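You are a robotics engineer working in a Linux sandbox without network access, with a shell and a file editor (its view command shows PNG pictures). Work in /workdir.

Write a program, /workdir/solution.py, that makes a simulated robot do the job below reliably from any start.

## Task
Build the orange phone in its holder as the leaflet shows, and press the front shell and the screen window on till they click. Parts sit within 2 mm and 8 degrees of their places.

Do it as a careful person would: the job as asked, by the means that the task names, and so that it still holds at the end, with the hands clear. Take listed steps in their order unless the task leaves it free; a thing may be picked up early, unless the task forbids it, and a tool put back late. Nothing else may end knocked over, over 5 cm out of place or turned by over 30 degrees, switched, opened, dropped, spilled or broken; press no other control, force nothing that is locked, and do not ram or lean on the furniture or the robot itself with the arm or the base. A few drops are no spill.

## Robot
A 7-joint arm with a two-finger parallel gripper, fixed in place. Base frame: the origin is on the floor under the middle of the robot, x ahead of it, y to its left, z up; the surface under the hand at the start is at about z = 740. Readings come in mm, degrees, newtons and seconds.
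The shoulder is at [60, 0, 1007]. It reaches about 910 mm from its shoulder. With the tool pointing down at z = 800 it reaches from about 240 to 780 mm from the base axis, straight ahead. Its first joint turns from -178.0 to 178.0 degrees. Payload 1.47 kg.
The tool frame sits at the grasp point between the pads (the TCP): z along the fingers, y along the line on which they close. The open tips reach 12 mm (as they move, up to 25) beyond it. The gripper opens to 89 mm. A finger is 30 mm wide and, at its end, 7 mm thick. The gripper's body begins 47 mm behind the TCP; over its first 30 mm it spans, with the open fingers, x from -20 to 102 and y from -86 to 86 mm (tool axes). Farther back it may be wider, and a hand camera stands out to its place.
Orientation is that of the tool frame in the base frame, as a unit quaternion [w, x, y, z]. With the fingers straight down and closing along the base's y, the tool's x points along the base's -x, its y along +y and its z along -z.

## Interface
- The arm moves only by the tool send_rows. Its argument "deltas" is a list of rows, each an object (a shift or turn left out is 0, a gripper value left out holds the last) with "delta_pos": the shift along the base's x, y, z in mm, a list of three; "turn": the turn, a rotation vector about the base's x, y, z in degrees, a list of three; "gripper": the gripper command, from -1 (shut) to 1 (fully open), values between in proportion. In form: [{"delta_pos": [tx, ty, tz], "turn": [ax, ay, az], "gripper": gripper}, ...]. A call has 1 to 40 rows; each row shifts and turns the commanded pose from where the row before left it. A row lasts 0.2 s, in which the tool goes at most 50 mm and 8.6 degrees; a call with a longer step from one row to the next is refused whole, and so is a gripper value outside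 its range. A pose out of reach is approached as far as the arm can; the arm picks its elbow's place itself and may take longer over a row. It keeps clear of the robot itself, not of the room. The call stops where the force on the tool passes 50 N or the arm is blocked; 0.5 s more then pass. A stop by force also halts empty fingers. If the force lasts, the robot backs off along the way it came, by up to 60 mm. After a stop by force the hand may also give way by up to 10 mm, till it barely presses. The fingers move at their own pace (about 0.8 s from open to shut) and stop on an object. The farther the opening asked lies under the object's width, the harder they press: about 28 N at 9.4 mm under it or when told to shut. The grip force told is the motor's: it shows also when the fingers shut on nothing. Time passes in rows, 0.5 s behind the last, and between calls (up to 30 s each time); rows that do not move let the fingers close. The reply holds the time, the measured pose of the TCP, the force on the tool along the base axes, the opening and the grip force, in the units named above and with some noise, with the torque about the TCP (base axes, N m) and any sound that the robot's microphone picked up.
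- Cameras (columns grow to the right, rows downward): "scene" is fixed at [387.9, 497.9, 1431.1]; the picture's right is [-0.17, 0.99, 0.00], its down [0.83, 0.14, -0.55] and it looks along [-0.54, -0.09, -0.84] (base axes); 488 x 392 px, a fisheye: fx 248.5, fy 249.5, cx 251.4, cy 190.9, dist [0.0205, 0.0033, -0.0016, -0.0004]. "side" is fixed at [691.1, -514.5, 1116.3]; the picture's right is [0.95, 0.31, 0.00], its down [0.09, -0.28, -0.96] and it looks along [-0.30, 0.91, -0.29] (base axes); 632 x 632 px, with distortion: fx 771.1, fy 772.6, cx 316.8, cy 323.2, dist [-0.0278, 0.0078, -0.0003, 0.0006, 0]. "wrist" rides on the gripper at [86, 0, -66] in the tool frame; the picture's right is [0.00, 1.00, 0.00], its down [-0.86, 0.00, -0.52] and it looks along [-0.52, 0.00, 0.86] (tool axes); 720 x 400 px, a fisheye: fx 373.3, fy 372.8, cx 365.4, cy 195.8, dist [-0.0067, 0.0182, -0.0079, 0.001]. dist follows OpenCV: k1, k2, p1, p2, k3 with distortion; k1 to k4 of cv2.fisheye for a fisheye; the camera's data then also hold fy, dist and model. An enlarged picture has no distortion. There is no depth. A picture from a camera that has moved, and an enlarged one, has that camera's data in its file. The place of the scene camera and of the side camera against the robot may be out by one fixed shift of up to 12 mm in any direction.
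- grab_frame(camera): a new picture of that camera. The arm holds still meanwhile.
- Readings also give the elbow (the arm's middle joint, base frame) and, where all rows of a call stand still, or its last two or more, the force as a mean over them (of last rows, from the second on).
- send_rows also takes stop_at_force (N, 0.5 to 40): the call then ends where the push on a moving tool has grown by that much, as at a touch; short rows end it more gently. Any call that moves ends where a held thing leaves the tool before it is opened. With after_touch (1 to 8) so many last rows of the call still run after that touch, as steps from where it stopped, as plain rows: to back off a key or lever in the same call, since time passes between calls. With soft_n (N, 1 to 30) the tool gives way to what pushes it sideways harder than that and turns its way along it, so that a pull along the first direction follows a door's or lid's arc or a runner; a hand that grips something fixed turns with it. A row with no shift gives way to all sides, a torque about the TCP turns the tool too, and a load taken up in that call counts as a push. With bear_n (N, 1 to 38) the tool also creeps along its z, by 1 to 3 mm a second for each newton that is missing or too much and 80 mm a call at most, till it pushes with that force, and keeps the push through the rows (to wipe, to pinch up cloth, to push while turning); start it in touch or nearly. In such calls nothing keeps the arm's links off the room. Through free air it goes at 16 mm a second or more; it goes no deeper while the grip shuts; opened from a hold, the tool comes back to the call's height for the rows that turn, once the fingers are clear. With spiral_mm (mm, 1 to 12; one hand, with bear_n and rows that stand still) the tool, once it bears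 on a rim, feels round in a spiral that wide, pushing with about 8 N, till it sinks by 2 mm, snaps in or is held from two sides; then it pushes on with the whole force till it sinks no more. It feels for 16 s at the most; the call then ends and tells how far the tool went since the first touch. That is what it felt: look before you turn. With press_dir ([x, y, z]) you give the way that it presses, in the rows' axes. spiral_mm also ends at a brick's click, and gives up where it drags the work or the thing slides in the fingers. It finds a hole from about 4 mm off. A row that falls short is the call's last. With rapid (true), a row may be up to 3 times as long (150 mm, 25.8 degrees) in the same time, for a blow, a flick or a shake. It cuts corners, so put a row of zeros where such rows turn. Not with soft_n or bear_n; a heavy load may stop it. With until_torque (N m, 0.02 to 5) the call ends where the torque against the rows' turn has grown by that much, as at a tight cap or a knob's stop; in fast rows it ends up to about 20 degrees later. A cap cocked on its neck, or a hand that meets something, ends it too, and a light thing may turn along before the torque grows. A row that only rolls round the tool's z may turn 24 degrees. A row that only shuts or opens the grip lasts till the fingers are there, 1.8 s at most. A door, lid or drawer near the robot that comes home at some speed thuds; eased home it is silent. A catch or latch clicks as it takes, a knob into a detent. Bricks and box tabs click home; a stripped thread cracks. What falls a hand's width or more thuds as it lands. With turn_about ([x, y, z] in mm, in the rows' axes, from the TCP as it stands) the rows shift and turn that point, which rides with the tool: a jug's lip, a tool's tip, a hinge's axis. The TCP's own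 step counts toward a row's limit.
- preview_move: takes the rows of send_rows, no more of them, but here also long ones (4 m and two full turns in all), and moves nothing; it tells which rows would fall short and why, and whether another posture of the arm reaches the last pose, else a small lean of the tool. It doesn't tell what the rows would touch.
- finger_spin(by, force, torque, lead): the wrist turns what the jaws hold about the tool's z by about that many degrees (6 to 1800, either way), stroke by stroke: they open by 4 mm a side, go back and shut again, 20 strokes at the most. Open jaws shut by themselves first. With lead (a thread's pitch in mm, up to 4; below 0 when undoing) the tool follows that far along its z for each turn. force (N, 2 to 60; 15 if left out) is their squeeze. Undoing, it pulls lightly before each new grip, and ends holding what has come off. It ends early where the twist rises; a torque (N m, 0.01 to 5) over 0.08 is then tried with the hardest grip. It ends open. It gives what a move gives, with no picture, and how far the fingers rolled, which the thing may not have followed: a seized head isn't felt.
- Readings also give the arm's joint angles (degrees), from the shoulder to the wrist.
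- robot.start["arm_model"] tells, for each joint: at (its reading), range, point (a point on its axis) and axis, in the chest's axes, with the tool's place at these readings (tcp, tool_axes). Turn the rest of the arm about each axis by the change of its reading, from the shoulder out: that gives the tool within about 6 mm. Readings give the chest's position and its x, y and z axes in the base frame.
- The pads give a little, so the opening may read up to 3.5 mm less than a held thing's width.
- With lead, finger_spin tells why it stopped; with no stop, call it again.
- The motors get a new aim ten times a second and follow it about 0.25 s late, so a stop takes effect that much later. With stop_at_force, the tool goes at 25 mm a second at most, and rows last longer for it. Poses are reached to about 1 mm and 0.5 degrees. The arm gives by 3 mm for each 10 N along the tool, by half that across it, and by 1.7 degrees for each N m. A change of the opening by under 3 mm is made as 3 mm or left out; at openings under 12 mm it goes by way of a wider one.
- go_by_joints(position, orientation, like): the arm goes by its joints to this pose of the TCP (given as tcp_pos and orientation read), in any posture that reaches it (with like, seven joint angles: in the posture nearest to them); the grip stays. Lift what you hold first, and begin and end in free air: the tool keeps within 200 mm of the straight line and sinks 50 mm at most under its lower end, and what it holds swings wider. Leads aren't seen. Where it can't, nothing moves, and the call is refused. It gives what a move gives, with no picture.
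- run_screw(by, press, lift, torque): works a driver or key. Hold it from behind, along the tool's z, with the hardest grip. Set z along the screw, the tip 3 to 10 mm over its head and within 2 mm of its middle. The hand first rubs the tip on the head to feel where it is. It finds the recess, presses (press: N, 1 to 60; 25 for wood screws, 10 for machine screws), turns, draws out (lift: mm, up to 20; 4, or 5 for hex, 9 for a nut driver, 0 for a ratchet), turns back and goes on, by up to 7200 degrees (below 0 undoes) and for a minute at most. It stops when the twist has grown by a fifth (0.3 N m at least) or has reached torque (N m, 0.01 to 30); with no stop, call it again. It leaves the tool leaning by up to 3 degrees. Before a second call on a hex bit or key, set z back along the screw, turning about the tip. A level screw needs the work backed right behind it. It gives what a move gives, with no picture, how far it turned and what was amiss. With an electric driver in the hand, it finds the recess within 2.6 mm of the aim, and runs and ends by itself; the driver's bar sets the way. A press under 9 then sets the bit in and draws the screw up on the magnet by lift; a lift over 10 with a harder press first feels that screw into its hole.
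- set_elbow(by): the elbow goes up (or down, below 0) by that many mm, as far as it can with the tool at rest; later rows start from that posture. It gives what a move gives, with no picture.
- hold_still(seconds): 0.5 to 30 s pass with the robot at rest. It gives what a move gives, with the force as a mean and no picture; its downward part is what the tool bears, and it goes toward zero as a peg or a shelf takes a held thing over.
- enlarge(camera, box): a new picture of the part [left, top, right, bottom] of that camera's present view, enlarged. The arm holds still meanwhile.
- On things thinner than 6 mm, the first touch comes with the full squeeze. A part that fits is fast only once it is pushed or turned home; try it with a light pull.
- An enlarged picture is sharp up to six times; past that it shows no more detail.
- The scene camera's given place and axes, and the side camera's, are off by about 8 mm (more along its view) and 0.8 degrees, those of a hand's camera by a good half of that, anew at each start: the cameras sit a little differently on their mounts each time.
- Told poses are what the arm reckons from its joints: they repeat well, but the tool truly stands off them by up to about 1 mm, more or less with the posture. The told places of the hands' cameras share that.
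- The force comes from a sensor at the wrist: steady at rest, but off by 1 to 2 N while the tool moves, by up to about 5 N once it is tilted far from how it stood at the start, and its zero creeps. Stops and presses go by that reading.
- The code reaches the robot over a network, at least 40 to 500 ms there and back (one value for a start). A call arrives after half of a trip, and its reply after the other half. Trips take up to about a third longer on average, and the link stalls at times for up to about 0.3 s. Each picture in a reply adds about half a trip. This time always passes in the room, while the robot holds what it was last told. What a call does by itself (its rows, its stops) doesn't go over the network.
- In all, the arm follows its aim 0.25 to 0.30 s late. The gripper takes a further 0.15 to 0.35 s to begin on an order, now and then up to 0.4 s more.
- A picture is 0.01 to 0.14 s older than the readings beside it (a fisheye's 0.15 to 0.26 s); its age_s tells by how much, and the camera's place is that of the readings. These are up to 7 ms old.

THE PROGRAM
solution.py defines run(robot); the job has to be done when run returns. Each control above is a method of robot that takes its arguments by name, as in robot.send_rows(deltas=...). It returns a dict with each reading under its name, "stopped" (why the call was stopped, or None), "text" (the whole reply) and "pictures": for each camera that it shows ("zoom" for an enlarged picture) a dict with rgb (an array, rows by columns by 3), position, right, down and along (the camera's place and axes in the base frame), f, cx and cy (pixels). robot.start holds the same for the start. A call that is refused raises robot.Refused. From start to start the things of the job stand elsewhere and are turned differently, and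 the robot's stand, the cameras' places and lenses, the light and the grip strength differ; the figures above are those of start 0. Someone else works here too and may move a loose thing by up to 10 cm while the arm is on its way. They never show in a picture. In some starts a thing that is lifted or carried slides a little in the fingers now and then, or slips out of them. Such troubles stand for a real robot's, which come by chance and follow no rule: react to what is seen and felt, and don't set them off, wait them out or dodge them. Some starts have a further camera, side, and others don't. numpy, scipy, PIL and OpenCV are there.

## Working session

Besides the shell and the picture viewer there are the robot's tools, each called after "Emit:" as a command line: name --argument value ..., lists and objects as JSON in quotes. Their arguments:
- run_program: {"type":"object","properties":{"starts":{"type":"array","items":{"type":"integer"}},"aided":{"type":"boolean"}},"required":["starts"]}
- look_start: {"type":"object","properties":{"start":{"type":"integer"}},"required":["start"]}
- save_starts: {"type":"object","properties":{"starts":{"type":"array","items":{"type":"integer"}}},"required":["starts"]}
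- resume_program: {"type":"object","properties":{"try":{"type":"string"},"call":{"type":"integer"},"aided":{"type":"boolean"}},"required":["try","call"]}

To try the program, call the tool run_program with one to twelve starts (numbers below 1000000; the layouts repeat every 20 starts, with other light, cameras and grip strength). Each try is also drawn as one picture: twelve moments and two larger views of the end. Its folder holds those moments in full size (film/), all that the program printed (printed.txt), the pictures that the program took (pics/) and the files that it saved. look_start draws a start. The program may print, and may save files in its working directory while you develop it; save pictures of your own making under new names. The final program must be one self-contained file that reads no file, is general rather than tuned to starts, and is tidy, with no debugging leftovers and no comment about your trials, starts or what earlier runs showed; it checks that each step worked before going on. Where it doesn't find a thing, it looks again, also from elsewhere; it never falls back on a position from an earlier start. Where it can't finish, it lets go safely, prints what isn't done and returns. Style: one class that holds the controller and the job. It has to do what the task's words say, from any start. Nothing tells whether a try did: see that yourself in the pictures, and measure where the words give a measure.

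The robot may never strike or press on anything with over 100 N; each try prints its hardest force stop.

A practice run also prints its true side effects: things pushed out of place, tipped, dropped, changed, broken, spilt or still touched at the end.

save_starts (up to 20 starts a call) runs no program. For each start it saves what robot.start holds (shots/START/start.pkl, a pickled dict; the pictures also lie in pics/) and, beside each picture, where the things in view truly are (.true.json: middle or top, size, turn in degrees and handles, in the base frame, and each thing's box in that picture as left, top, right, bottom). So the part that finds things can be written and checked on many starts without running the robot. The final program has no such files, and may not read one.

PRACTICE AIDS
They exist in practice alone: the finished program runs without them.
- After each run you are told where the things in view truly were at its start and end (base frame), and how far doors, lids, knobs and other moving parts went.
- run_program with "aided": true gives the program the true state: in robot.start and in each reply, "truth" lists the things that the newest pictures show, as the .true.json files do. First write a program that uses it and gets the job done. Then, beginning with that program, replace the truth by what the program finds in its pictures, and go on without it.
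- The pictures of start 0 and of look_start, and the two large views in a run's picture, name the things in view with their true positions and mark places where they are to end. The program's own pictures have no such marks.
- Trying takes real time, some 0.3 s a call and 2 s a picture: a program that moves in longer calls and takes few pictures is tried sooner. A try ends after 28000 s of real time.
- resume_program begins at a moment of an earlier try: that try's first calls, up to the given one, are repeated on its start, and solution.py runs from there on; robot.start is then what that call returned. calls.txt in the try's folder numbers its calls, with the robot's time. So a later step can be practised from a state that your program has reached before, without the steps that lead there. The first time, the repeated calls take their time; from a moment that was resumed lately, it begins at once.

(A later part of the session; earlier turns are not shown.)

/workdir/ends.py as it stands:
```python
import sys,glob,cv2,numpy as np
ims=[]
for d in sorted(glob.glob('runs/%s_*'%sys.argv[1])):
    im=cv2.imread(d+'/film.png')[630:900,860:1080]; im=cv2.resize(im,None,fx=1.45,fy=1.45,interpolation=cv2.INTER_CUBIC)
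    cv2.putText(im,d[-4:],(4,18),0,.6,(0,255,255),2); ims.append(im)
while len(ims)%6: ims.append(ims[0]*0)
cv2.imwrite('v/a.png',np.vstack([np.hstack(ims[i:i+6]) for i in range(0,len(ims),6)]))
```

View /workdir/v/a.png

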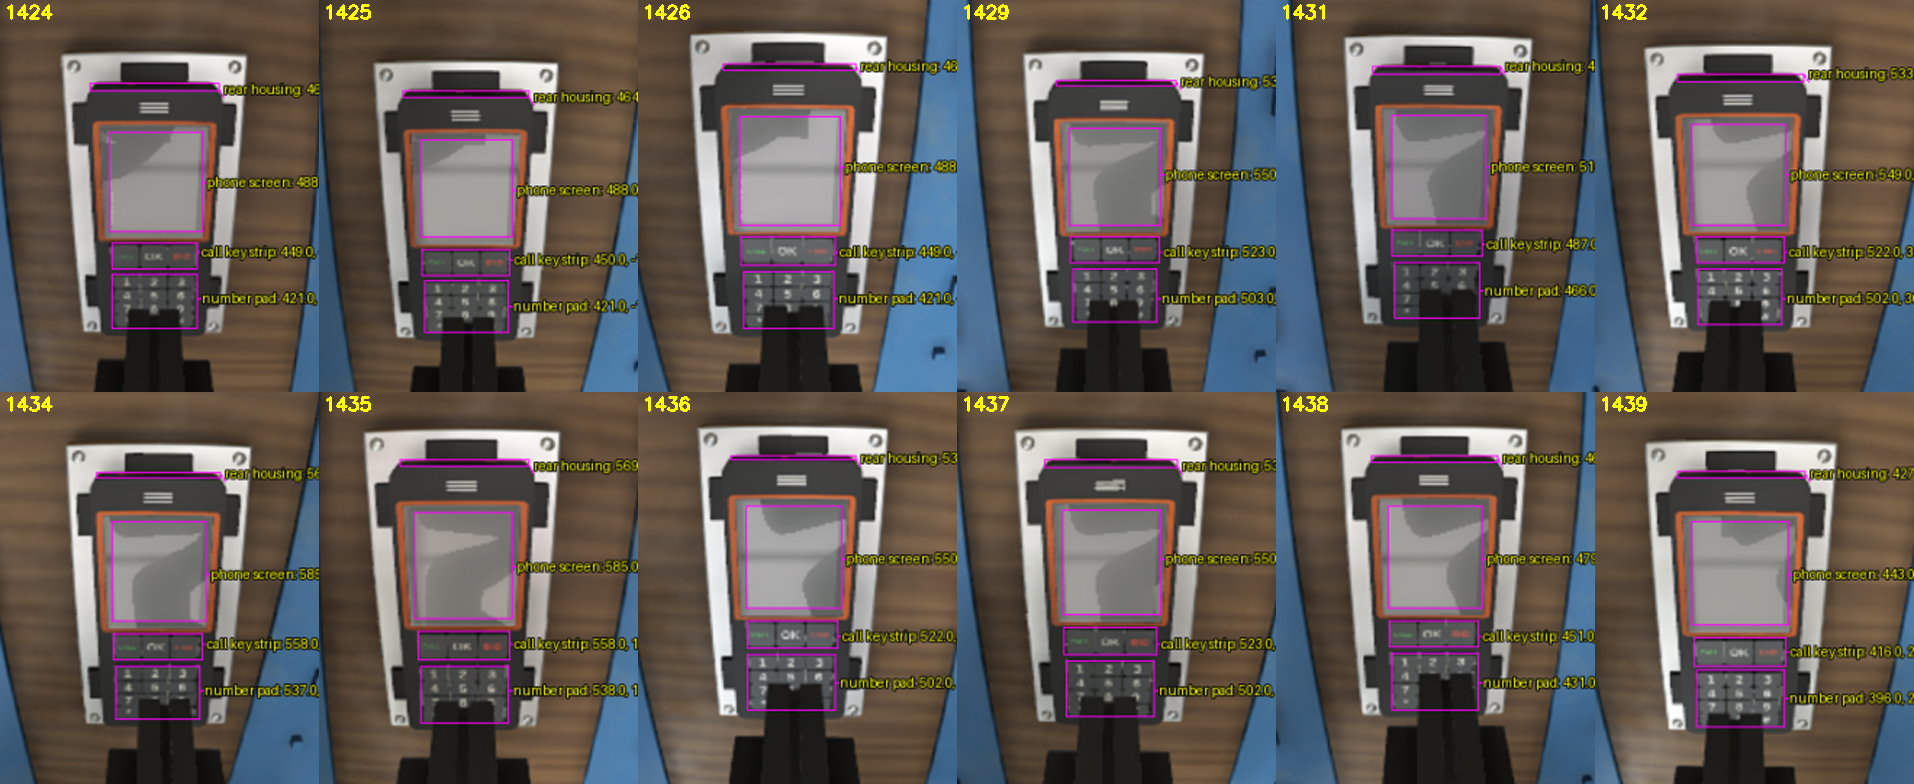

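```bash
cd /workdir && cp runs/068_start1437/pics/$(ls runs/068_start1437/pics | grep zoom.png | sort -n | tail -1) v/b.png
```

```text
(no output)
```

View /workdir/v/b.png

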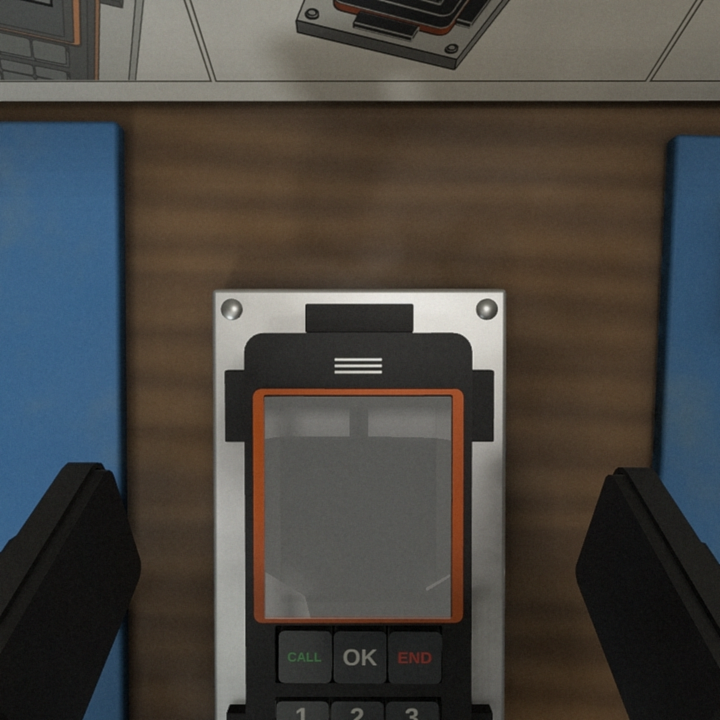

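Emit:
run_program --starts '[1440,1441,1442,1443,1447,1448,1450,1453,1445,1449,1456,1459]'

```text
start 1440: the program ran to its end; ended at 1275 s after 647 calls; force stops 0; side effects: none; picture: runs/069_start1440/film.png
truly, at the start (base frame, mm): rear housing middle [343.0, 436.0, 752.0], turned -47.0 degrees; phone cell middle [580.0, 249.0, 756.0], turned -44.0 degrees; ringer middle [626.0, 210.0, 756.0], turned -44.0 degrees; vibrator motor middle [491.0, 152.0, 756.0], turned -44.0 degrees; rear camera middle [534.0, 110.0, 756.0], turned -44.0 degrees; torch diode middle [456.0, 117.0, 756.0], turned -44.0 degrees; torch diode middle [499.0, 75.0, 756.0], turned -44.0 degrees; earphone connector middle [574.0, 66.0, 756.0], turned -44.0 degrees; aerial strip middle [547.0, 176.0, 756.0], turned -44.0 degrees; charging connector middle [540.0, 31.0, 756.0], turned -44.0 degrees; mouthpiece capsule middle [421.0, 81.0, 756.0], turned -44.0 degrees; main board middle [648.0, 138.0, 754.0], turned -44.0 degrees; phone screen middle [251.0, 350.0, 755.0], turned -47.0 degrees; earpiece middle [464.0, 39.0, 755.0], turned -44.0 degrees; call key strip middle [261.0, 232.0, 757.0], turned -47.0 degrees; number pad middle [195.0, 297.0, 757.0], turned -47.0 degrees
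truly, at the end (base frame, mm): rear housing middle [462.0, 264.0, 756.0], turned -45.0 degrees; phone cell middle [452.0, 254.0, 755.0], turned -45.0 degrees; ringer middle [474.0, 293.0, 755.0], turned -46.0 degrees; vibrator motor middle [493.0, 272.0, 755.0], turned -45.0 degrees; rear camera middle [497.0, 296.0, 755.0], turned -45.0 degrees; torch diode middle [497.0, 314.0, 755.0], turned -45.0 degrees; torch diode middle [512.0, 299.0, 755.0], turned -45.0 degrees; earphone connector middle [482.0, 311.0, 755.0], turned -45.0 degrees; aerial strip middle [427.0, 230.0, 755.0], turned -45.0 degrees; charging connector middle [415.0, 226.0, 755.0], turned -45.0 degrees; mouthpiece capsule middle [427.0, 214.0, 755.0], turned -45.0 degrees; main board middle [462.0, 264.0, 760.0], turned -45.0 degrees; phone screen middle [479.0, 281.0, 762.0], turned -45.0 degrees; earpiece middle [504.0, 305.0, 762.0], turned -45.0 degrees; call key strip middle [452.0, 254.0, 763.0], turned -45.0 degrees; number pad middle [431.0, 233.0, 763.0], turned -45.0 degrees

start 1441: the program ran to its end; ended at 1484 s after 655 calls; force stops 0; side effects: none; picture: runs/069_start1441/film.png
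truly, at the start (base frame, mm): rear housing middle [343.0, 446.0, 752.0], turned -44.0 degrees; phone cell middle [601.0, 242.0, 756.0], turned -47.0 degrees; ringer middle [645.0, 201.0, 756.0], turned -47.0 degrees; vibrator motor middle [508.0, 148.0, 756.0], turned -47.0 degrees; rear camera middle [549.0, 104.0, 756.0], turned -47.0 degrees; torch diode middle [471.0, 114.0, 756.0], turned -47.0 degrees; torch diode middle [513.0, 70.0, 756.0], turned -47.0 degrees; earphone connector middle [587.0, 58.0, 756.0], turned -47.0 degrees; aerial strip middle [565.0, 169.0, 756.0], turned -47.0 degrees; charging connector middle [552.0, 25.0, 756.0], turned -47.0 degrees; mouthpiece capsule middle [435.0, 79.0, 756.0], turned -47.0 degrees; main board middle [664.0, 128.0, 754.0], turned -47.0 degrees; phone screen middle [256.0, 355.0, 755.0], turned -44.0 degrees; earpiece middle [476.0, 36.0, 755.0], turned -47.0 degrees; call key strip middle [271.0, 238.0, 757.0], turned -44.0 degrees; number pad middle [203.0, 300.0, 757.0], turned -44.0 degrees
truly, at the end (base frame, mm): rear housing middle [462.0, 264.0, 756.0], turned -45.0 degrees; phone cell middle [452.0, 255.0, 755.0], turned -45.0 degrees; ringer middle [473.0, 293.0, 755.0], turned -46.0 degrees; vibrator motor middle [493.0, 273.0, 755.0], turned -45.0 degrees; rear camera middle [497.0, 297.0, 755.0], turned -45.0 degrees; torch diode middle [497.0, 315.0, 755.0], turned -46.0 degrees; torch diode middle [512.0, 299.0, 755.0], turned -46.0 degrees; earphone connector middle [482.0, 312.0, 755.0], turned -45.0 degrees; aerial strip middle [427.0, 230.0, 755.0], turned -45.0 degrees; charging connector middle [415.0, 227.0, 755.0], turned -45.0 degrees; mouthpiece capsule middle [428.0, 214.0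, 755.0], turned -44.0 degrees; main board middle [462.0, 265.0, 760.0], turned -45.0 degrees; phone screen middle [479.0, 282.0, 762.0], turned -45.0 degrees; earpiece middle [504.0, 306.0, 762.0], turned -45.0 degrees; call key strip middle [452.0, 255.0, 763.0], turned -45.0 degrees; number pad middle [431.0, 234.0, 763.0], turned -45.0 degrees

start 1442: the program ran to its end; ended at 1366 s after 654 calls; force stops 0; side effects: none; picture: runs/069_start1442/film.png
truly, at the start (base frame, mm): rear housing middle [361.0, 400.0, 752.0], turned -30.0 degrees; phone cell middle [623.0, 213.0, 756.0], turned -42.0 degrees; ringer middle [670.0, 176.0, 756.0], turned -42.0 degrees; vibrator motor middle [537.0, 113.0, 756.0], turned -42.0 degrees; rear camera middle [581.0, 73.0, 756.0], turned -42.0 degrees; torch diode middle [503.0, 76.0, 756.0], turned -42.0 degrees; torch diode middle [547.0, 36.0, 756.0], turned -42.0 degrees; earphone connector middle [622.0, 29.0, 756.0], turned -42.0 degrees; aerial strip middle [592.0, 138.0, 756.0], turned -42.0 degrees; charging connector middle [590.0, -6.0, 756.0], turned -42.0 degrees; mouthpiece capsule middle [469.0, 39.0, 756.0], turned -42.0 degrees; main board middle [694.0, 105.0, 754.0], turned -42.0 degrees; phone screen middle [296.0, 307.0, 755.0], turned -41.0 degrees; earpiece middle [513.0, -1.0, 755.0], turned -42.0 degrees; call key strip middle [317.0, 190.0, 757.0], turned -41.0 degrees; number pad middle [245.0, 248.0, 757.0], turned -41.0 degrees
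truly, at the end (base frame, mm): rear housing middle [497.0, 229.0, 756.0], turned -45.0 degrees; phone cell middle [487.0, 219.0, 755.0], turned -45.0 degrees; ringer middle [509.0, 258.0, 755.0], turned -46.0 degrees; vibrator motor middle [527.0, 237.0, 755.0], turned -45.0 degrees; rear camera middle [532.0, 261.0, 755.0], turned -45.0 degrees; torch diode middle [548.0, 264.0, 755.0], turned -47.0 degrees; torch diode middle [532.0, 280.0, 755.0], turned -45.0 degrees; earphone connector middle [518.0, 277.0, 755.0], turned -45.0 degrees; aerial strip middle [463.0, 194.0, 755.0], turned -45.0 degrees; charging connector middle [449.0, 192.0, 755.0], turned -45.0 degrees; mouthpiece capsule middle [462.0, 179.0, 755.0], turned -50.0 degrees; main board middle [497.0, 229.0, 760.0], turned -45.0 degrees; phone screen middle [514.0, 247.0, 762.0], turned -45.0 degrees; earpiece middle [538.0, 271.0, 762.0], turned -45.0 degrees; call key strip middle [486.0, 219.0, 763.0], turned -45.0 degrees; number pad middle [466.0, 198.0, 763.0], turned -45.0 degrees

start 1443: the program ran to its end; ended at 1492 s after 751 calls; force stops 0; side effects: none; picture: runs/069_start1443/film.png
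truly, at the start (base frame, mm): rear housing middle [519.0, 483.0, 752.0], turned -45.0 degrees; phone cell middle [769.0, 294.0, 756.0], turned -47.0 degrees; ringer middle [813.0, 253.0, 756.0], turned -47.0 degrees; vibrator motor middle [676.0, 200.0, 756.0], turned -47.0 degrees; rear camera middle [717.0, 157.0, 756.0], turned -47.0 degrees; torch diode middle [640.0, 166.0, 756.0], turned -47.0 degrees; torch diode middle [681.0, 122.0, 756.0], turned -47.0 degrees; earphone connector middle [756.0, 110.0, 756.0], turned -47.0 degrees; aerial strip middle [733.0, 221.0, 756.0], turned -47.0 degrees; charging connector middle [721.0, 77.0, 756.0], turned -47.0 degrees; mouthpiece capsule middle [604.0, 131.0, 756.0], turned -47.0 degrees; main board middle [833.0, 180.0, 754.0], turned -47.0 degrees; phone screen middle [430.0, 393.0, 755.0], turned -45.0 degrees; earpiece middle [645.0, 88.0, 755.0], turned -47.0 degrees; call key strip middle [444.0, 276.0, 757.0], turned -45.0 degrees; number pad middle [376.0, 338.0, 757.0], turned -45.0 degrees
truly, at the end (base frame, mm): rear housing middle [640.0, 300.0, 756.0], turned -45.0 degrees; phone cell middle [630.0, 290.0, 755.0], turned -45.0 degrees; ringer middle [651.0, 328.0, 755.0], turned -46.0 degrees; vibrator motor middle [670.0, 307.0, 755.0], turned -45.0 degrees; rear camera middle [674.0, 332.0, 755.0], turned -45.0 degrees; torch diode middle [690.0, 334.0, 755.0], turned -45.0 degrees; torch diode middle [674.0, 350.0, 755.0], turned -45.0 degrees; earphone connector middle [659.0, 347.0, 755.0], turned -45.0 degrees; aerial strip middle [605.0, 265.0, 755.0], turned -45.0 degrees; charging connector middle [592.0, 262.0, 755.0], turned -45.0 degrees; mouthpiece capsule middle [604.0,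 249.0, 755.0], turned -46.0 degrees; main board middle [639.0, 300.0, 760.0], turned -45.0 degrees; phone screen middle [656.0, 316.0, 762.0], turned -45.0 degrees; earpiece middle [680.0, 341.0, 762.0], turned -45.0 degrees; call key strip middle [629.0, 289.0, 763.0], turned -45.0 degrees; number pad middle [609.0, 269.0, 763.0], turned -45.0 degrees
The cell does not sit right; looking for it.

start 1447: the program ran to its end; ended at 3057 s after 1065 calls; force stops 0; side effects: none; picture: runs/069_start1447/film.png
truly, at the start (base frame, mm): rear housing middle [519.0, 396.0, 752.0], turned -44.0 degrees; phone cell middle [773.0, 204.0, 756.0], turned -47.0 degrees; ringer middle [817.0, 162.0, 756.0], turned -47.0 degrees; vibrator motor middle [679.0, 111.0, 756.0], turned -47.0 degrees; rear camera middle [719.0, 67.0, 756.0], turned -47.0 degrees; torch diode middle [642.0, 77.0, 756.0], turned -47.0 degrees; torch diode middle [682.0, 33.0, 756.0], turned -47.0 degrees; earphone connector middle [757.0, 20.0, 756.0], turned -47.0 degrees; aerial strip middle [736.0, 131.0, 756.0], turned -47.0 degrees; charging connector middle [722.0, -12.0, 756.0], turned -47.0 degrees; mouthpiece capsule middle [605.0, 43.0, 756.0], turned -47.0 degrees; main board middle [835.0, 89.0, 754.0], turned -47.0 degrees; phone screen middle [431.0, 305.0, 755.0], turned -44.0 degrees; earpiece middle [646.0, -1.0, 755.0], turned -47.0 degrees; call key strip middle [446.0, 188.0, 757.0], turned -44.0 degrees; number pad middle [378.0, 250.0, 757.0], turned -44.0 degrees
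truly, at the end (base frame, mm): rear housing middle [639.0, 229.0, 756.0], turned -45.0 degrees; phone cell middle [629.0, 219.0, 755.0], turned -45.0 degrees; ringer middle [651.0, 258.0, 755.0], turned -48.0 degrees; vibrator motor middle [669.0, 237.0, 755.0], turned -46.0 degrees; rear camera middle [674.0, 261.0, 755.0], turned -45.0 degrees; torch diode middle [690.0, 264.0, 755.0], turned -46.0 degrees; torch diode middle [674.0, 279.0, 755.0], turned -45.0 degrees; earphone connector middle [660.0, 276.0, 755.0], turned -45.0 degrees; aerial strip middle [605.0, 195.0, 755.0], turned -45.0 degrees; charging connector middle [592.0, 191.0, 755.0], turned -45.0 degrees; mouthpiece capsule middle [605.0, 179.0, 755.0], turned -46.0 degrees; main board middle [639.0, 229.0, 760.0], turned -45.0 degrees; phone screen middle [656.0, 246.0, 762.0], turned -45.0 degrees; earpiece middle [681.0, 270.0, 762.0], turned -45.0 degrees; call key strip middle [495.0, 370.0, 750.0], turned -165.0 degrees; number pad middle [609.0, 199.0, 763.0], turned -45.0 degrees
The call keys did not reach its seat; looking for it.
Not fitted: call keys, shell, window

start 1448: the program ran to its end; ended at 1388 s after 683 calls; force stops 0; side effects: none; picture: runs/069_start1448/film.png
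truly, at the start (base frame, mm): rear housing middle [506.0, 114.0, 752.0], turned -89.0 degrees; phone cell middle [556.0, -191.0, 756.0], turned -90.0 degrees; ringer middle [560.0, -251.0, 756.0], turned -90.0 degrees; vibrator motor middle [424.0, -195.0, 756.0], turned -90.0 degrees; rear camera middle [424.0, -255.0, 756.0], turned -90.0 degrees; torch diode middle [374.0, -195.0, 756.0], turned -90.0 degrees; torch diode middle [374.0, -255.0, 756.0], turned -90.0 degrees; earphone connector middle [420.0, -315.0, 756.0], turned -90.0 degrees; aerial strip middle [480.0, -219.0, 756.0], turned -90.0 degrees; charging connector middle [372.0, -315.0, 756.0], turned -90.0 degrees; mouthpiece capsule middle [324.0, -195.0, 756.0], turned -90.0 degrees; main board middle [524.0, -317.0, 754.0], turned -90.0 degrees; phone screen middle [380.0, 112.0, 755.0], turned -89.0 degrees; earpiece middle [324.0, -255.0, 755.0], turned -90.0 degrees; call key strip middle [308.0, 19.0, 757.0], turned -89.0 degrees; number pad middle [303.0, 111.0, 757.0], turned -89.0 degrees
truly, at the end (base frame, mm): rear housing middle [464.0, -90.0, 756.0], turned -90.0 degrees; phone cell middle [449.0, -90.0, 755.0], turned -90.0 degrees; ringer middle [491.0, -78.0, 755.0], turned -91.0 degrees; vibrator motor middle [491.0, -106.0, 755.0], turned -90.0 degrees; rear camera middle [511.0, -92.0, 755.0], turned -90.0 degrees; torch diode middle [524.0, -101.0, 755.0], turned -90.0 degrees; torch diode middle [524.0, -79.0, 755.0], turned -90.0 degrees; earphone connector middle [511.0, -71.0, 755.0], turned -90.0 degrees; aerial strip middle [415.0, -90.0, 755.0], turned -90.0 degrees; charging connector middle [403.0, -83.0, 755.0], turned -90.0 degrees; mouthpiece capsule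 middle [403.0, -101.0, 755.0], turned -92.0 degrees; main board middle [464.0, -90.0, 760.0], turned -90.0 degrees; phone screen middle [488.0, -90.0, 762.0], turned -90.0 degrees; earpiece middle [522.0, -90.0, 762.0], turned -90.0 degrees; call key strip middle [449.0, -90.0, 763.0], turned -90.0 degrees; number pad middle [420.0, -90.0, 763.0], turned -90.0 degrees

start 1450: the program ran to its end; ended at 1536 s after 640 calls; force stops 0; side effects: none; picture: runs/069_start1450/film.png
truly, at the start (base frame, mm): rear housing middle [524.0, 483.0, 752.0], turned -47.0 degrees; phone cell middle [782.0, 282.0, 756.0], turned -45.0 degrees; ringer middle [827.0, 243.0, 756.0], turned -45.0 degrees; vibrator motor middle [691.0, 187.0, 756.0], turned -45.0 degrees; rear camera middle [734.0, 144.0, 756.0], turned -45.0 degrees; torch diode middle [656.0, 151.0, 756.0], turned -45.0 degrees; torch diode middle [698.0, 109.0, 756.0], turned -45.0 degrees; earphone connector middle [773.0, 99.0, 756.0], turned -45.0 degrees; aerial strip middle [748.0, 209.0, 756.0], turned -45.0 degrees; charging connector middle [739.0, 65.0, 756.0], turned -45.0 degrees; mouthpiece capsule middle [620.0, 116.0, 756.0], turned -45.0 degrees; main board middle [848.0, 171.0, 754.0], turned -45.0 degrees; phone screen middle [431.0, 397.0, 755.0], turned -47.0 degrees; earpiece middle [663.0, 74.0, 755.0], turned -45.0 degrees; call key strip middle [439.0, 279.0, 757.0], turned -47.0 degrees; number pad middle [375.0, 345.0, 757.0], turned -47.0 degrees
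truly, at the end (base frame, mm): rear housing middle [639.0, 300.0, 756.0], turned -45.0 degrees; phone cell middle [629.0, 290.0, 755.0], turned -45.0 degrees; ringer middle [650.0, 328.0, 755.0], turned -46.0 degrees; vibrator motor middle [669.0, 308.0, 755.0], turned -45.0 degrees; rear camera middle [673.0, 332.0, 755.0], turned -45.0 degrees; torch diode middle [689.0, 334.0, 755.0], turned -45.0 degrees; torch diode middle [673.0, 350.0, 755.0], turned -45.0 degrees; earphone connector middle [659.0, 347.0, 755.0], turned -45.0 degrees; aerial strip middle [604.0, 265.0, 755.0], turned -45.0 degrees; charging connector middle [591.0, 262.0, 755.0], turned -45.0 degrees; mouthpiece capsule middle [604.0, 249.0, 755.0], turned -45.0 degrees; main board middle [639.0, 300.0, 760.0], turned -45.0 degrees; phone screen middle [655.0, 317.0, 762.0], turned -45.0 degrees; earpiece middle [680.0, 342.0, 762.0], turned -45.0 degrees; call key strip middle [628.0, 290.0, 763.0], turned -45.0 degrees; number pad middle [608.0, 270.0, 763.0], turned -45.0 degrees

start 1453: the program ran to its end; ended at 1672 s after 821 calls; force stops 0; side effects: none; picture: runs/069_start1453/film.png
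truly, at the start (base frame, mm): rear housing middle [444.0, 416.0, 752.0], turned -43.0 degrees; phone cell middle [700.0, 212.0, 756.0], turned -45.0 degrees; ringer middle [745.0, 172.0, 756.0], turned -45.0 degrees; vibrator motor middle [609.0, 116.0, 756.0], turned -45.0 degrees; rear camera middle [652.0, 73.0, 756.0], turned -45.0 degrees; torch diode middle [574.0, 80.0, 756.0], turned -45.0 degrees; torch diode middle [616.0, 38.0, 756.0], turned -45.0 degrees; earphone connector middle [691.0, 28.0, 756.0], turned -45.0 degrees; aerial strip middle [666.0, 138.0, 756.0], turned -45.0 degrees; charging connector middle [657.0, -6.0, 756.0], turned -45.0 degrees; mouthpiece capsule middle [539.0, 45.0, 756.0], turned -45.0 degrees; main board middle [766.0, 100.0, 754.0], turned -45.0 degrees; phone screen middle [359.0, 324.0, 755.0], turned -43.0 degrees; earpiece middle [581.0, 3.0, 755.0], turned -45.0 degrees; call key strip middle [376.0, 207.0, 757.0], turned -43.0 degrees; number pad middle [306.0, 267.0, 757.0], turned -43.0 degrees
truly, at the end (base frame, mm): rear housing middle [568.0, 229.0, 756.0], turned -45.0 degrees; phone cell middle [558.0, 219.0, 755.0], turned -45.0 degrees; ringer middle [579.0, 258.0, 755.0], turned -46.0 degrees; vibrator motor middle [598.0, 237.0, 755.0], turned -45.0 degrees; rear camera middle [602.0, 261.0, 755.0], turned -45.0 degrees; torch diode middle [618.0, 263.0, 755.0], turned -45.0 degrees; torch diode middle [603.0, 279.0, 755.0], turned -45.0 degrees; earphone connector middle [589.0, 276.0, 755.0], turned -45.0 degrees; aerial strip middle [533.0, 194.0, 755.0], turned -45.0 degrees; charging connector middle [520.0, 192.0, 755.0], turned -45.0 degrees; mouthpiece capsule middle [533.0, 179.0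, 755.0], turned -44.0 degrees; main board middle [568.0, 229.0, 760.0], turned -45.0 degrees; phone screen middle [585.0, 246.0, 762.0], turned -45.0 degrees; earpiece middle [609.0, 270.0, 762.0], turned -45.0 degrees; call key strip middle [557.0, 219.0, 763.0], turned -45.0 degrees; number pad middle [537.0, 198.0, 763.0], turned -45.0 degrees
The cell did not reach its seat; looking for it.
The screen did not reach its seat; looking for it.

start 1445: the program ran to its end; ended at 1542 s after 684 calls; force stops 0; side effects: none; picture: runs/069_start1445/film.png
truly, at the start (base frame, mm): rear housing middle [516.0, 71.0, 752.0], turned -92.0 degrees; phone cell middle [535.0, -254.0, 756.0], turned -91.0 degrees; ringer middle [538.0, -314.0, 756.0], turned -91.0 degrees; vibrator motor middle [403.0, -257.0, 756.0], turned -91.0 degrees; rear camera middle [402.0, -317.0, 756.0], turned -91.0 degrees; torch diode middle [353.0, -256.0, 756.0], turned -91.0 degrees; torch diode middle [352.0, -316.0, 756.0], turned -91.0 degrees; earphone connector middle [398.0, -377.0, 756.0], turned -91.0 degrees; aerial strip middle [459.0, -281.0, 756.0], turned -91.0 degrees; charging connector middle [350.0, -376.0, 756.0], turned -91.0 degrees; mouthpiece capsule middle [303.0, -256.0, 756.0], turned -91.0 degrees; main board middle [502.0, -380.0, 754.0], turned -91.0 degrees; phone screen middle [390.0, 76.0, 755.0], turned -92.0 degrees; earpiece middle [302.0, -316.0, 755.0], turned -91.0 degrees; call key strip middle [312.0, -13.0, 757.0], turned -92.0 degrees; number pad middle [313.0, 80.0, 757.0], turned -92.0 degrees
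truly, at the end (base frame, mm): rear housing middle [464.0, -140.0, 756.0], turned -90.0 degrees; phone cell middle [450.0, -140.0, 755.0], turned -90.0 degrees; ringer middle [492.0, -128.0, 755.0], turned -91.0 degrees; vibrator motor middle [491.0, -156.0, 755.0], turned -90.0 degrees; rear camera middle [511.0, -142.0, 755.0], turned -90.0 degrees; torch diode middle [524.0, -129.0, 755.0], turned -90.0 degrees; torch diode middle [524.0, -151.0, 755.0], turned -90.0 degrees; earphone connector middle [511.0, -121.0, 755.0], turned -90.0 degrees; aerial strip middle [415.0, -140.0, 755.0], turned -90.0 degrees; charging connector middle [403.0, -133.0, 755.0], turned -90.0 degrees; mouthpiece capsule middle [403.0, -151.0, 755.0], turned -89.0 degrees; main board middle [464.0, -140.0, 760.0], turned -90.0 degrees; phone screen middle [488.0, -140.0, 762.0], turned -90.0 degrees; earpiece middle [522.0, -140.0, 762.0], turned -90.0 degrees; call key strip middle [450.0, -140.0, 763.0], turned -90.0 degrees; number pad middle [421.0, -140.0, 763.0], turned -90.0 degrees

start 1449: the program ran to its end; ended at 1478 s after 742 calls; force stops 0; side effects: none; picture: runs/069_start1449/film.png
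truly, at the start (base frame, mm): rear housing middle [421.0, 448.0, 752.0], turned -47.0 degrees; phone cell middle [648.0, 251.0, 756.0], turned -44.0 degrees; ringer middle [694.0, 212.0, 756.0], turned -44.0 degrees; vibrator motor middle [560.0, 153.0, 756.0], turned -44.0 degrees; rear camera middle [603.0, 112.0, 756.0], turned -44.0 degrees; torch diode middle [525.0, 117.0, 756.0], turned -44.0 degrees; torch diode middle [568.0, 76.0, 756.0], turned -44.0 degrees; earphone connector middle [643.0, 67.0, 756.0], turned -44.0 degrees; aerial strip middle [616.0, 177.0, 756.0], turned -44.0 degrees; charging connector middle [610.0, 32.0, 756.0], turned -44.0 degrees; mouthpiece capsule middle [490.0, 81.0, 756.0], turned -44.0 degrees; main board middle [717.0, 140.0, 754.0], turned -44.0 degrees; phone screen middle [329.0, 361.0, 755.0], turned -47.0 degrees; earpiece middle [533.0, 40.0, 755.0], turned -44.0 degrees; call key strip middle [339.0, 244.0, 757.0], turned -47.0 degrees; number pad middle [273.0, 308.0, 757.0], turned -47.0 degrees
truly, at the end (base frame, mm): rear housing middle [533.0, 265.0, 756.0], turned -45.0 degrees; phone cell middle [522.0, 255.0, 755.0], turned -45.0 degrees; ringer middle [544.0, 293.0, 755.0], turned -46.0 degrees; vibrator motor middle [563.0, 273.0, 755.0], turned -45.0 degrees; rear camera middle [568.0, 296.0, 755.0], turned -45.0 degrees; torch diode middle [583.0, 299.0, 755.0], turned -44.0 degrees; torch diode middle [567.0, 315.0, 755.0], turned -45.0 degrees; earphone connector middle [553.0, 312.0, 755.0], turned -45.0 degrees; aerial strip middle [498.0, 230.0, 755.0], turned -45.0 degrees; charging connector middle [485.0, 227.0, 755.0], turned -45.0 degrees; mouthpiece capsule middle [498.0, 214.0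, 755.0], turned -45.0 degrees; main board middle [533.0, 264.0, 760.0], turned -45.0 degrees; phone screen middle [550.0, 281.0, 762.0], turned -45.0 degrees; earpiece middle [574.0, 306.0, 762.0], turned -45.0 degrees; call key strip middle [523.0, 254.0, 763.0], turned -45.0 degrees; number pad middle [502.0, 234.0, 763.0], turned -45.0 degrees

start 1456: the program ran to its end; ended at 1294 s after 664 calls; force stops 0; side effects: none; picture: runs/069_start1456/film.png
truly, at the start (base frame, mm): rear housing middle [399.0, 525.0, 752.0], turned -44.0 degrees; phone cell middle [676.0, 307.0, 756.0], turned -43.0 degrees; ringer middle [722.0, 269.0, 756.0], turned -43.0 degrees; vibrator motor middle [588.0, 209.0, 756.0], turned -43.0 degrees; rear camera middle [631.0, 167.0, 756.0], turned -43.0 degrees; torch diode middle [553.0, 172.0, 756.0], turned -43.0 degrees; torch diode middle [597.0, 131.0, 756.0], turned -43.0 degrees; earphone connector middle [672.0, 123.0, 756.0], turned -43.0 degrees; aerial strip middle [644.0, 233.0, 756.0], turned -43.0 degrees; charging connector middle [639.0, 88.0, 756.0], turned -43.0 degrees; mouthpiece capsule middle [519.0, 136.0, 756.0], turned -43.0 degrees; main board middle [745.0, 197.0, 754.0], turned -43.0 degrees; phone screen middle [311.0, 434.0, 755.0], turned -44.0 degrees; earpiece middle [563.0, 95.0, 755.0], turned -43.0 degrees; call key strip middle [326.0, 317.0, 757.0], turned -44.0 degrees; number pad middle [258.0, 379.0, 757.0], turned -44.0 degrees
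truly, at the end (base frame, mm): rear housing middle [533.0, 336.0, 756.0], turned -45.0 degrees; phone cell middle [523.0, 326.0, 755.0], turned -45.0 degrees; ringer middle [544.0, 364.0, 755.0], turned -46.0 degrees; vibrator motor middle [564.0, 344.0, 755.0], turned -45.0 degrees; rear camera middle [567.0, 367.0, 755.0], turned -45.0 degrees; torch diode middle [568.0, 385.0, 755.0], turned -46.0 degrees; torch diode middle [583.0, 370.0, 755.0], turned -45.0 degrees; earphone connector middle [553.0, 383.0, 755.0], turned -45.0 degrees; aerial strip middle [498.0, 301.0, 755.0], turned -45.0 degrees; charging connector middle [485.0, 298.0, 755.0], turned -44.0 degrees; mouthpiece capsule middle [498.0, 285.0, 755.0], turned -44.0 degrees; main board middle [533.0, 336.0, 760.0], turned -45.0 degrees; phone screen middle [549.0, 353.0, 762.0], turned -45.0 degrees; earpiece middle [574.0, 377.0, 762.0], turned -45.0 degrees; call key strip middle [522.0, 326.0, 763.0], turned -45.0 degrees; number pad middle [502.0, 305.0, 763.0], turned -45.0 degrees

start 1459: the program ran to its end; ended at 1673 s after 723 calls; force stops 0; side effects: none; picture: runs/069_start1459/film.png
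truly, at the start (base frame, mm): rear housing middle [303.0, 496.0, 752.0], turned -44.0 degrees; phone cell middle [563.0, 270.0, 756.0], turned -45.0 degrees; ringer middle [608.0, 230.0, 756.0], turned -45.0 degrees; vibrator motor middle [472.0, 174.0, 756.0], turned -45.0 degrees; rear camera middle [515.0, 131.0, 756.0], turned -45.0 degrees; torch diode middle [437.0, 138.0, 756.0], turned -45.0 degrees; torch diode middle [479.0, 96.0, 756.0], turned -45.0 degrees; earphone connector middle [554.0, 86.0, 756.0], turned -45.0 degrees; aerial strip middle [529.0, 196.0, 756.0], turned -45.0 degrees; charging connector middle [520.0, 52.0, 756.0], turned -45.0 degrees; mouthpiece capsule middle [402.0, 103.0, 756.0], turned -45.0 degrees; main board middle [629.0, 158.0, 754.0], turned -45.0 degrees; phone screen middle [216.0, 404.0, 755.0], turned -44.0 degrees; earpiece middle [444.0, 61.0, 755.0], turned -45.0 degrees; call key strip middle [232.0, 287.0, 757.0], turned -44.0 degrees; number pad middle [163.0, 349.0, 757.0], turned -44.0 degrees
truly, at the end (base frame, mm): rear housing middle [427.0, 300.0, 756.0], turned -45.0 degrees; phone cell middle [417.0, 290.0, 755.0], turned -45.0 degrees; ringer middle [438.0, 328.0, 755.0], turned -47.0 degrees; vibrator motor middle [458.0, 308.0, 755.0], turned -45.0 degrees; rear camera middle [462.0, 331.0, 755.0], turned -45.0 degrees; torch diode middle [461.0, 350.0, 755.0], turned -47.0 degrees; torch diode middle [477.0, 335.0, 755.0], turned -46.0 degrees; earphone connector middle [447.0, 347.0, 755.0], turned -45.0 degrees; aerial strip middle [392.0, 265.0, 755.0], turned -45.0 degrees; charging connector middle [379.0, 262.0, 755.0], turned -45.0 degrees; mouthpiece capsule middle [392.0, 250.0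, 755.0], turned -44.0 degrees; main board middle [427.0, 300.0, 760.0], turned -45.0 degrees; phone screen middle [444.0, 318.0, 762.0], turned -45.0 degrees; earpiece middle [468.0, 342.0, 762.0], turned -45.0 degrees; call key strip middle [417.0, 290.0, 763.0], turned -45.0 degrees; number pad middle [396.0, 270.0, 763.0], turned -45.0 degrees
The screen did not reach its seat; looking for it.
```

```bash
cd /workdir; cmp solution.py src/final_068.py && echo same; wc solution.py; python ends.py 069; ls runs | tail -14; ls runs/069_start1447; cat runs/069_start1447/printed.txt | head -60
```

```text
same
 1719 12238 93714 solution.py
068_start1438
068_start1439
069_start1440
069_start1441
069_start1442
069_start1443
069_start1445
069_start1447
069_start1448
069_start1449
069_start1450
069_start1453
069_start1456
069_start1459
calls.txt
film
film.png
pics
printed.txt
solution.py
The call keys did not reach its seat; looking for it.
Not fitted: call keys, shell, window
```

View /workdir/v/a.png

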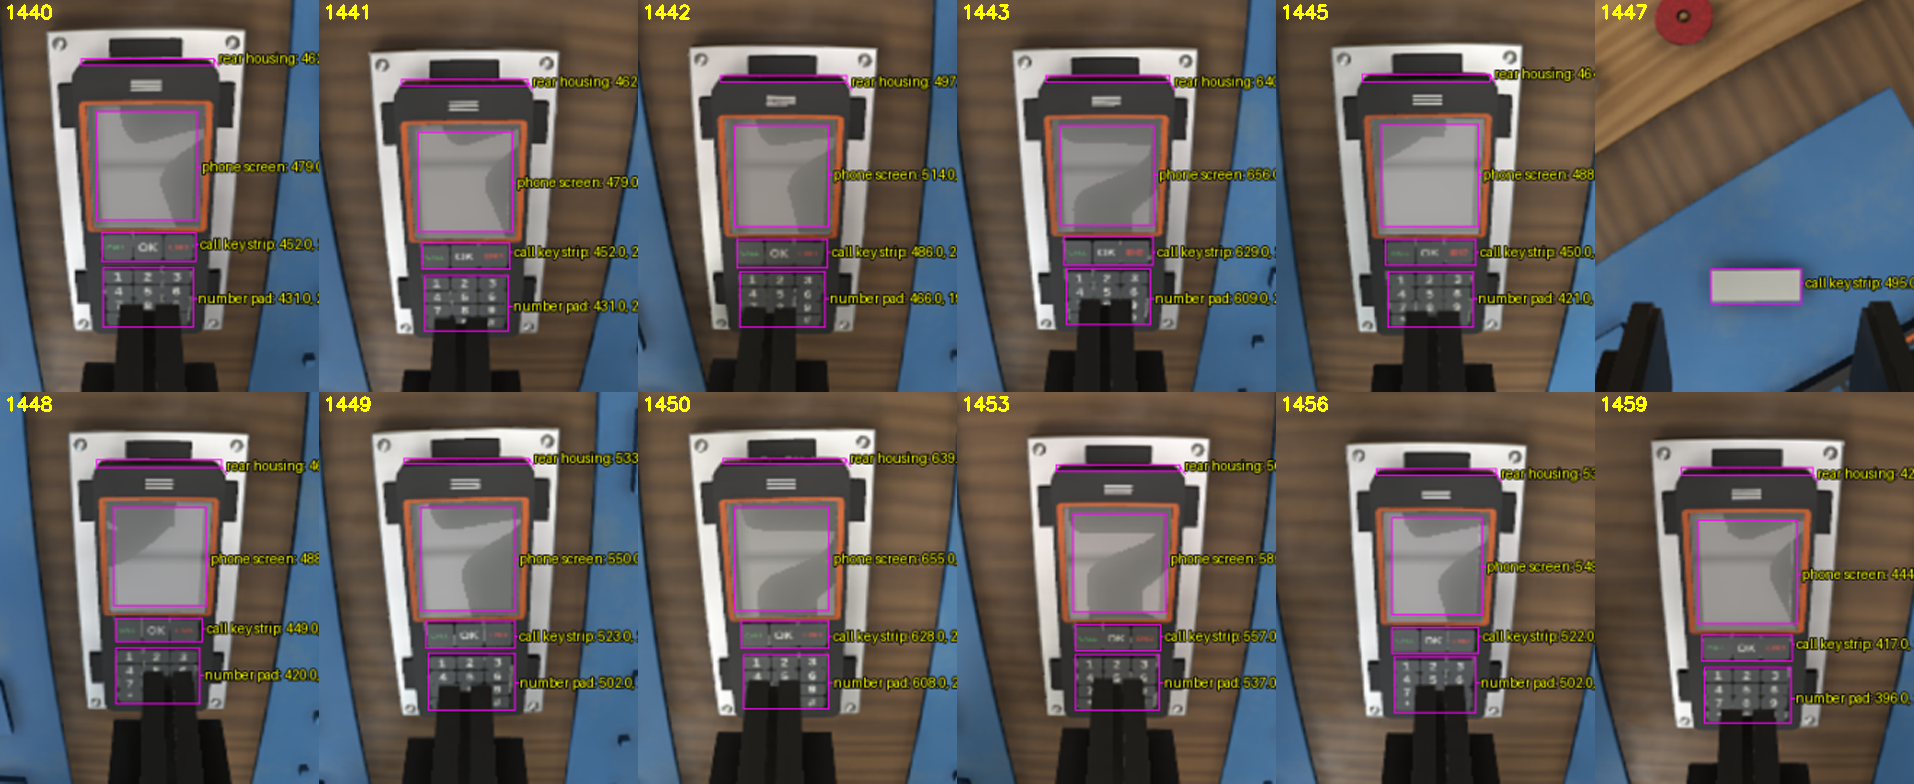

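```bash
cd /workdir; cat ends.py; cat thumbs.py; ls runs/069_start1447/pics | wc -l; ls runs/069_start1447/pics | grep png | tr '\n' ' '; wc runs/069_start1447/calls.txt
```

```text
import sys,glob,cv2,numpy as np
ims=[]
for d in sorted(glob.glob('runs/%s_*'%sys.argv[1])):
    im=cv2.imread(d+'/film.png')[630:900,860:1080]; im=cv2.resize(im,None,fx=1.45,fy=1.45,interpolation=cv2.INTER_CUBIC)
    cv2.putText(im,d[-4:],(4,18),0,.6,(0,255,255),2); ims.append(im)
while len(ims)%6: ims.append(ims[0]*0)
cv2.imwrite('v/a.png',np.vstack([np.hstack(ims[i:i+6]) for i in range(0,len(ims),6)]))
import sys,glob,cv2,numpy as np
F=sorted(glob.glob('runs/%s*/pics/*_zoom.png'%sys.argv[1]),key=lambda s:int(s.split('/')[-1].split('_')[0]))
a,b,S=(int(x) for x in (sys.argv[2:]+['0','99999','120'][len(sys.argv)-2:]))
ims=[]
for f in F:
    n=int(f.split('/')[-1].split('_')[0])
    if a<=n<=b:
        im=cv2.resize(cv2.imread(f),(S,S),interpolation=cv2.INTER_AREA); cv2.putText(im,str(n),(2,12),0,.42,(0,255,255),1); ims.append(im)
c=1920//S
while len(ims)%c: ims.append(ims[0]*0)
cv2.imwrite('v/a.png',np.vstack([np.hstack(ims[i:i+c]) for i in range(0,len(ims),c)]))
434
000_scene.png 000_side.png 000_wrist.png 007_zoom.png 012_zoom.png 017_zoom.png 022_zoom.png 026_zoom.png 031_zoom.png 036_zoom.png 038_zoom.png 041_zoom.png 046_zoom.png 049_zoom.png 054_zoom.png 057_zoom.png 068_zoom.png 070_zoom.png 071_zoom.png 081_zoom.png 088_zoom.png 091_zoom.png 093_zoom.png 1002_zoom.png 1006_zoom.png 1008_zoom.png 1010_zoom.png 1030_zoom.png 1032_zoom.png 1034_zoom.png 1036_zoom.png 103_zoom.png 1047_zoom.png 1049_zoom.png 1051_zoom.png 1053_zoom.png 1055_zoom.png 1057_zoom.png 1059_zoom.png 106_zoom.png 107_zoom.png 1081_zoom.png 1086_zoom.png 1088_zoom.png 1090_zoom.png 1113_zoom.png 1115_zoom.png 1117_zoom.png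 1119_zoom.png 122_zoom.png 129_zoom.png 131_zoom.png 133_zoom.png 142_zoom.png 144_zoom.png 145_zoom.png 153_zoom.png 154_zoom.png 160_zoom.png 163_zoom.png 165_zoom.png 176_zoom.png 178_zoom.png 179_zoom.png 187_zoom.png 188_zoom.png 195_zoom.png 197_zoom.png 199_zoom.png 207_zoom.png 209_zoom.png 210_zoom.png 218_zoom.png 219_zoom.png 226_zoom.png 228_zoom.png 230_zoom.png 238_zoom.png 240_zoom.png 241_zoom.png 249_zoom.png 250_zoom.png 257_zoom.png 259_zoom.png 263_zoom.png 271_zoom.png 273_zoom.png 274_zoom.png 282_zoom.png 283_zoom.png 289_zoom.png 291_zoom.png 293_zoom.png 308_zoom.png 310_zoom.png 311_zoom.png 319_zoom.png 320_zoom.png 326_zoom.png 329_zoom.png 331_zoom.png 338_zoom.png 340_zoom.png 341_zoom.png 351_zoom.png 352_zoom.png 358_zoom.png 360_zoom.png 362_zoom.png 375_zoom.png 377_zoom.png 378_zoom.png 387_zoom.png 388_zoom.png 394_zoom.png 396_zoom.png 398_zoom.png 406_zoom.png 408_zoom.png 409_zoom.png 418_zoom.png 419_zoom.png 425_zoom.png 428_zoom.png 430_zoom.png 432_zoom.png 439_zoom.png 441_zoom.png 442_zoom.png 452_zoom.png 458_zoom.png 460_zoom.png 462_zoom.png 471_zoom.png 473_zoom.png 474_zoom.png 483_zoom.png 484_zoom.png 490_zoom.png 492_zoom.png 494_zoom.png 504_zoom.png 506_zoom.png 507_zoom.png 518_zoom.png 525_zoom.png 527_zoom.png 531_zoom.png 541_zoom.png 543_zoom.png 544_zoom.png 554_zoom.png 560_zoom.png 562_zoom.png 564_zoom.png 572_zoom.png 578_zoom.png 580_zoom.png 582_zoom.png 584_zoom.png 586_zoom.png 606_zoom.png 610_zoom.png 612_zoom.png 614_zoom.png 636_zoom.png 639_zoom.png 641_zoom.png 643_zoom.png 661_zoom.png 666_zoom.png 668_zoom.png 670_zoom.png 692_zoom.png 694_zoom.png 696_zoom.png 698_zoom.png 718_zoom.png 722_zoom.png 724_zoom.png 726_zoom.png 747_zoom.png 749_zoom.png 751_zoom.png 753_zoom.png 772_zoom.png 776_zoom.png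 778_zoom.png 780_zoom.png 803_zoom.png 805_zoom.png 807_zoom.png 809_zoom.png 832_zoom.png 836_zoom.png 838_zoom.png 840_zoom.png 865_zoom.png 867_zoom.png 869_zoom.png 871_zoom.png 892_zoom.png 896_zoom.png 898_zoom.png 900_zoom.png 920_zoom.png 922_zoom.png 925_zoom.png 927_zoom.png 946_zoom.png 950_zoom.png 952_zoom.png 954_zoom.png 976_zoom.png 978_zoom.png 980_zoom.png 982_zoom.png  1065  4260 23673 runs/069_start1447/calls.txt
```

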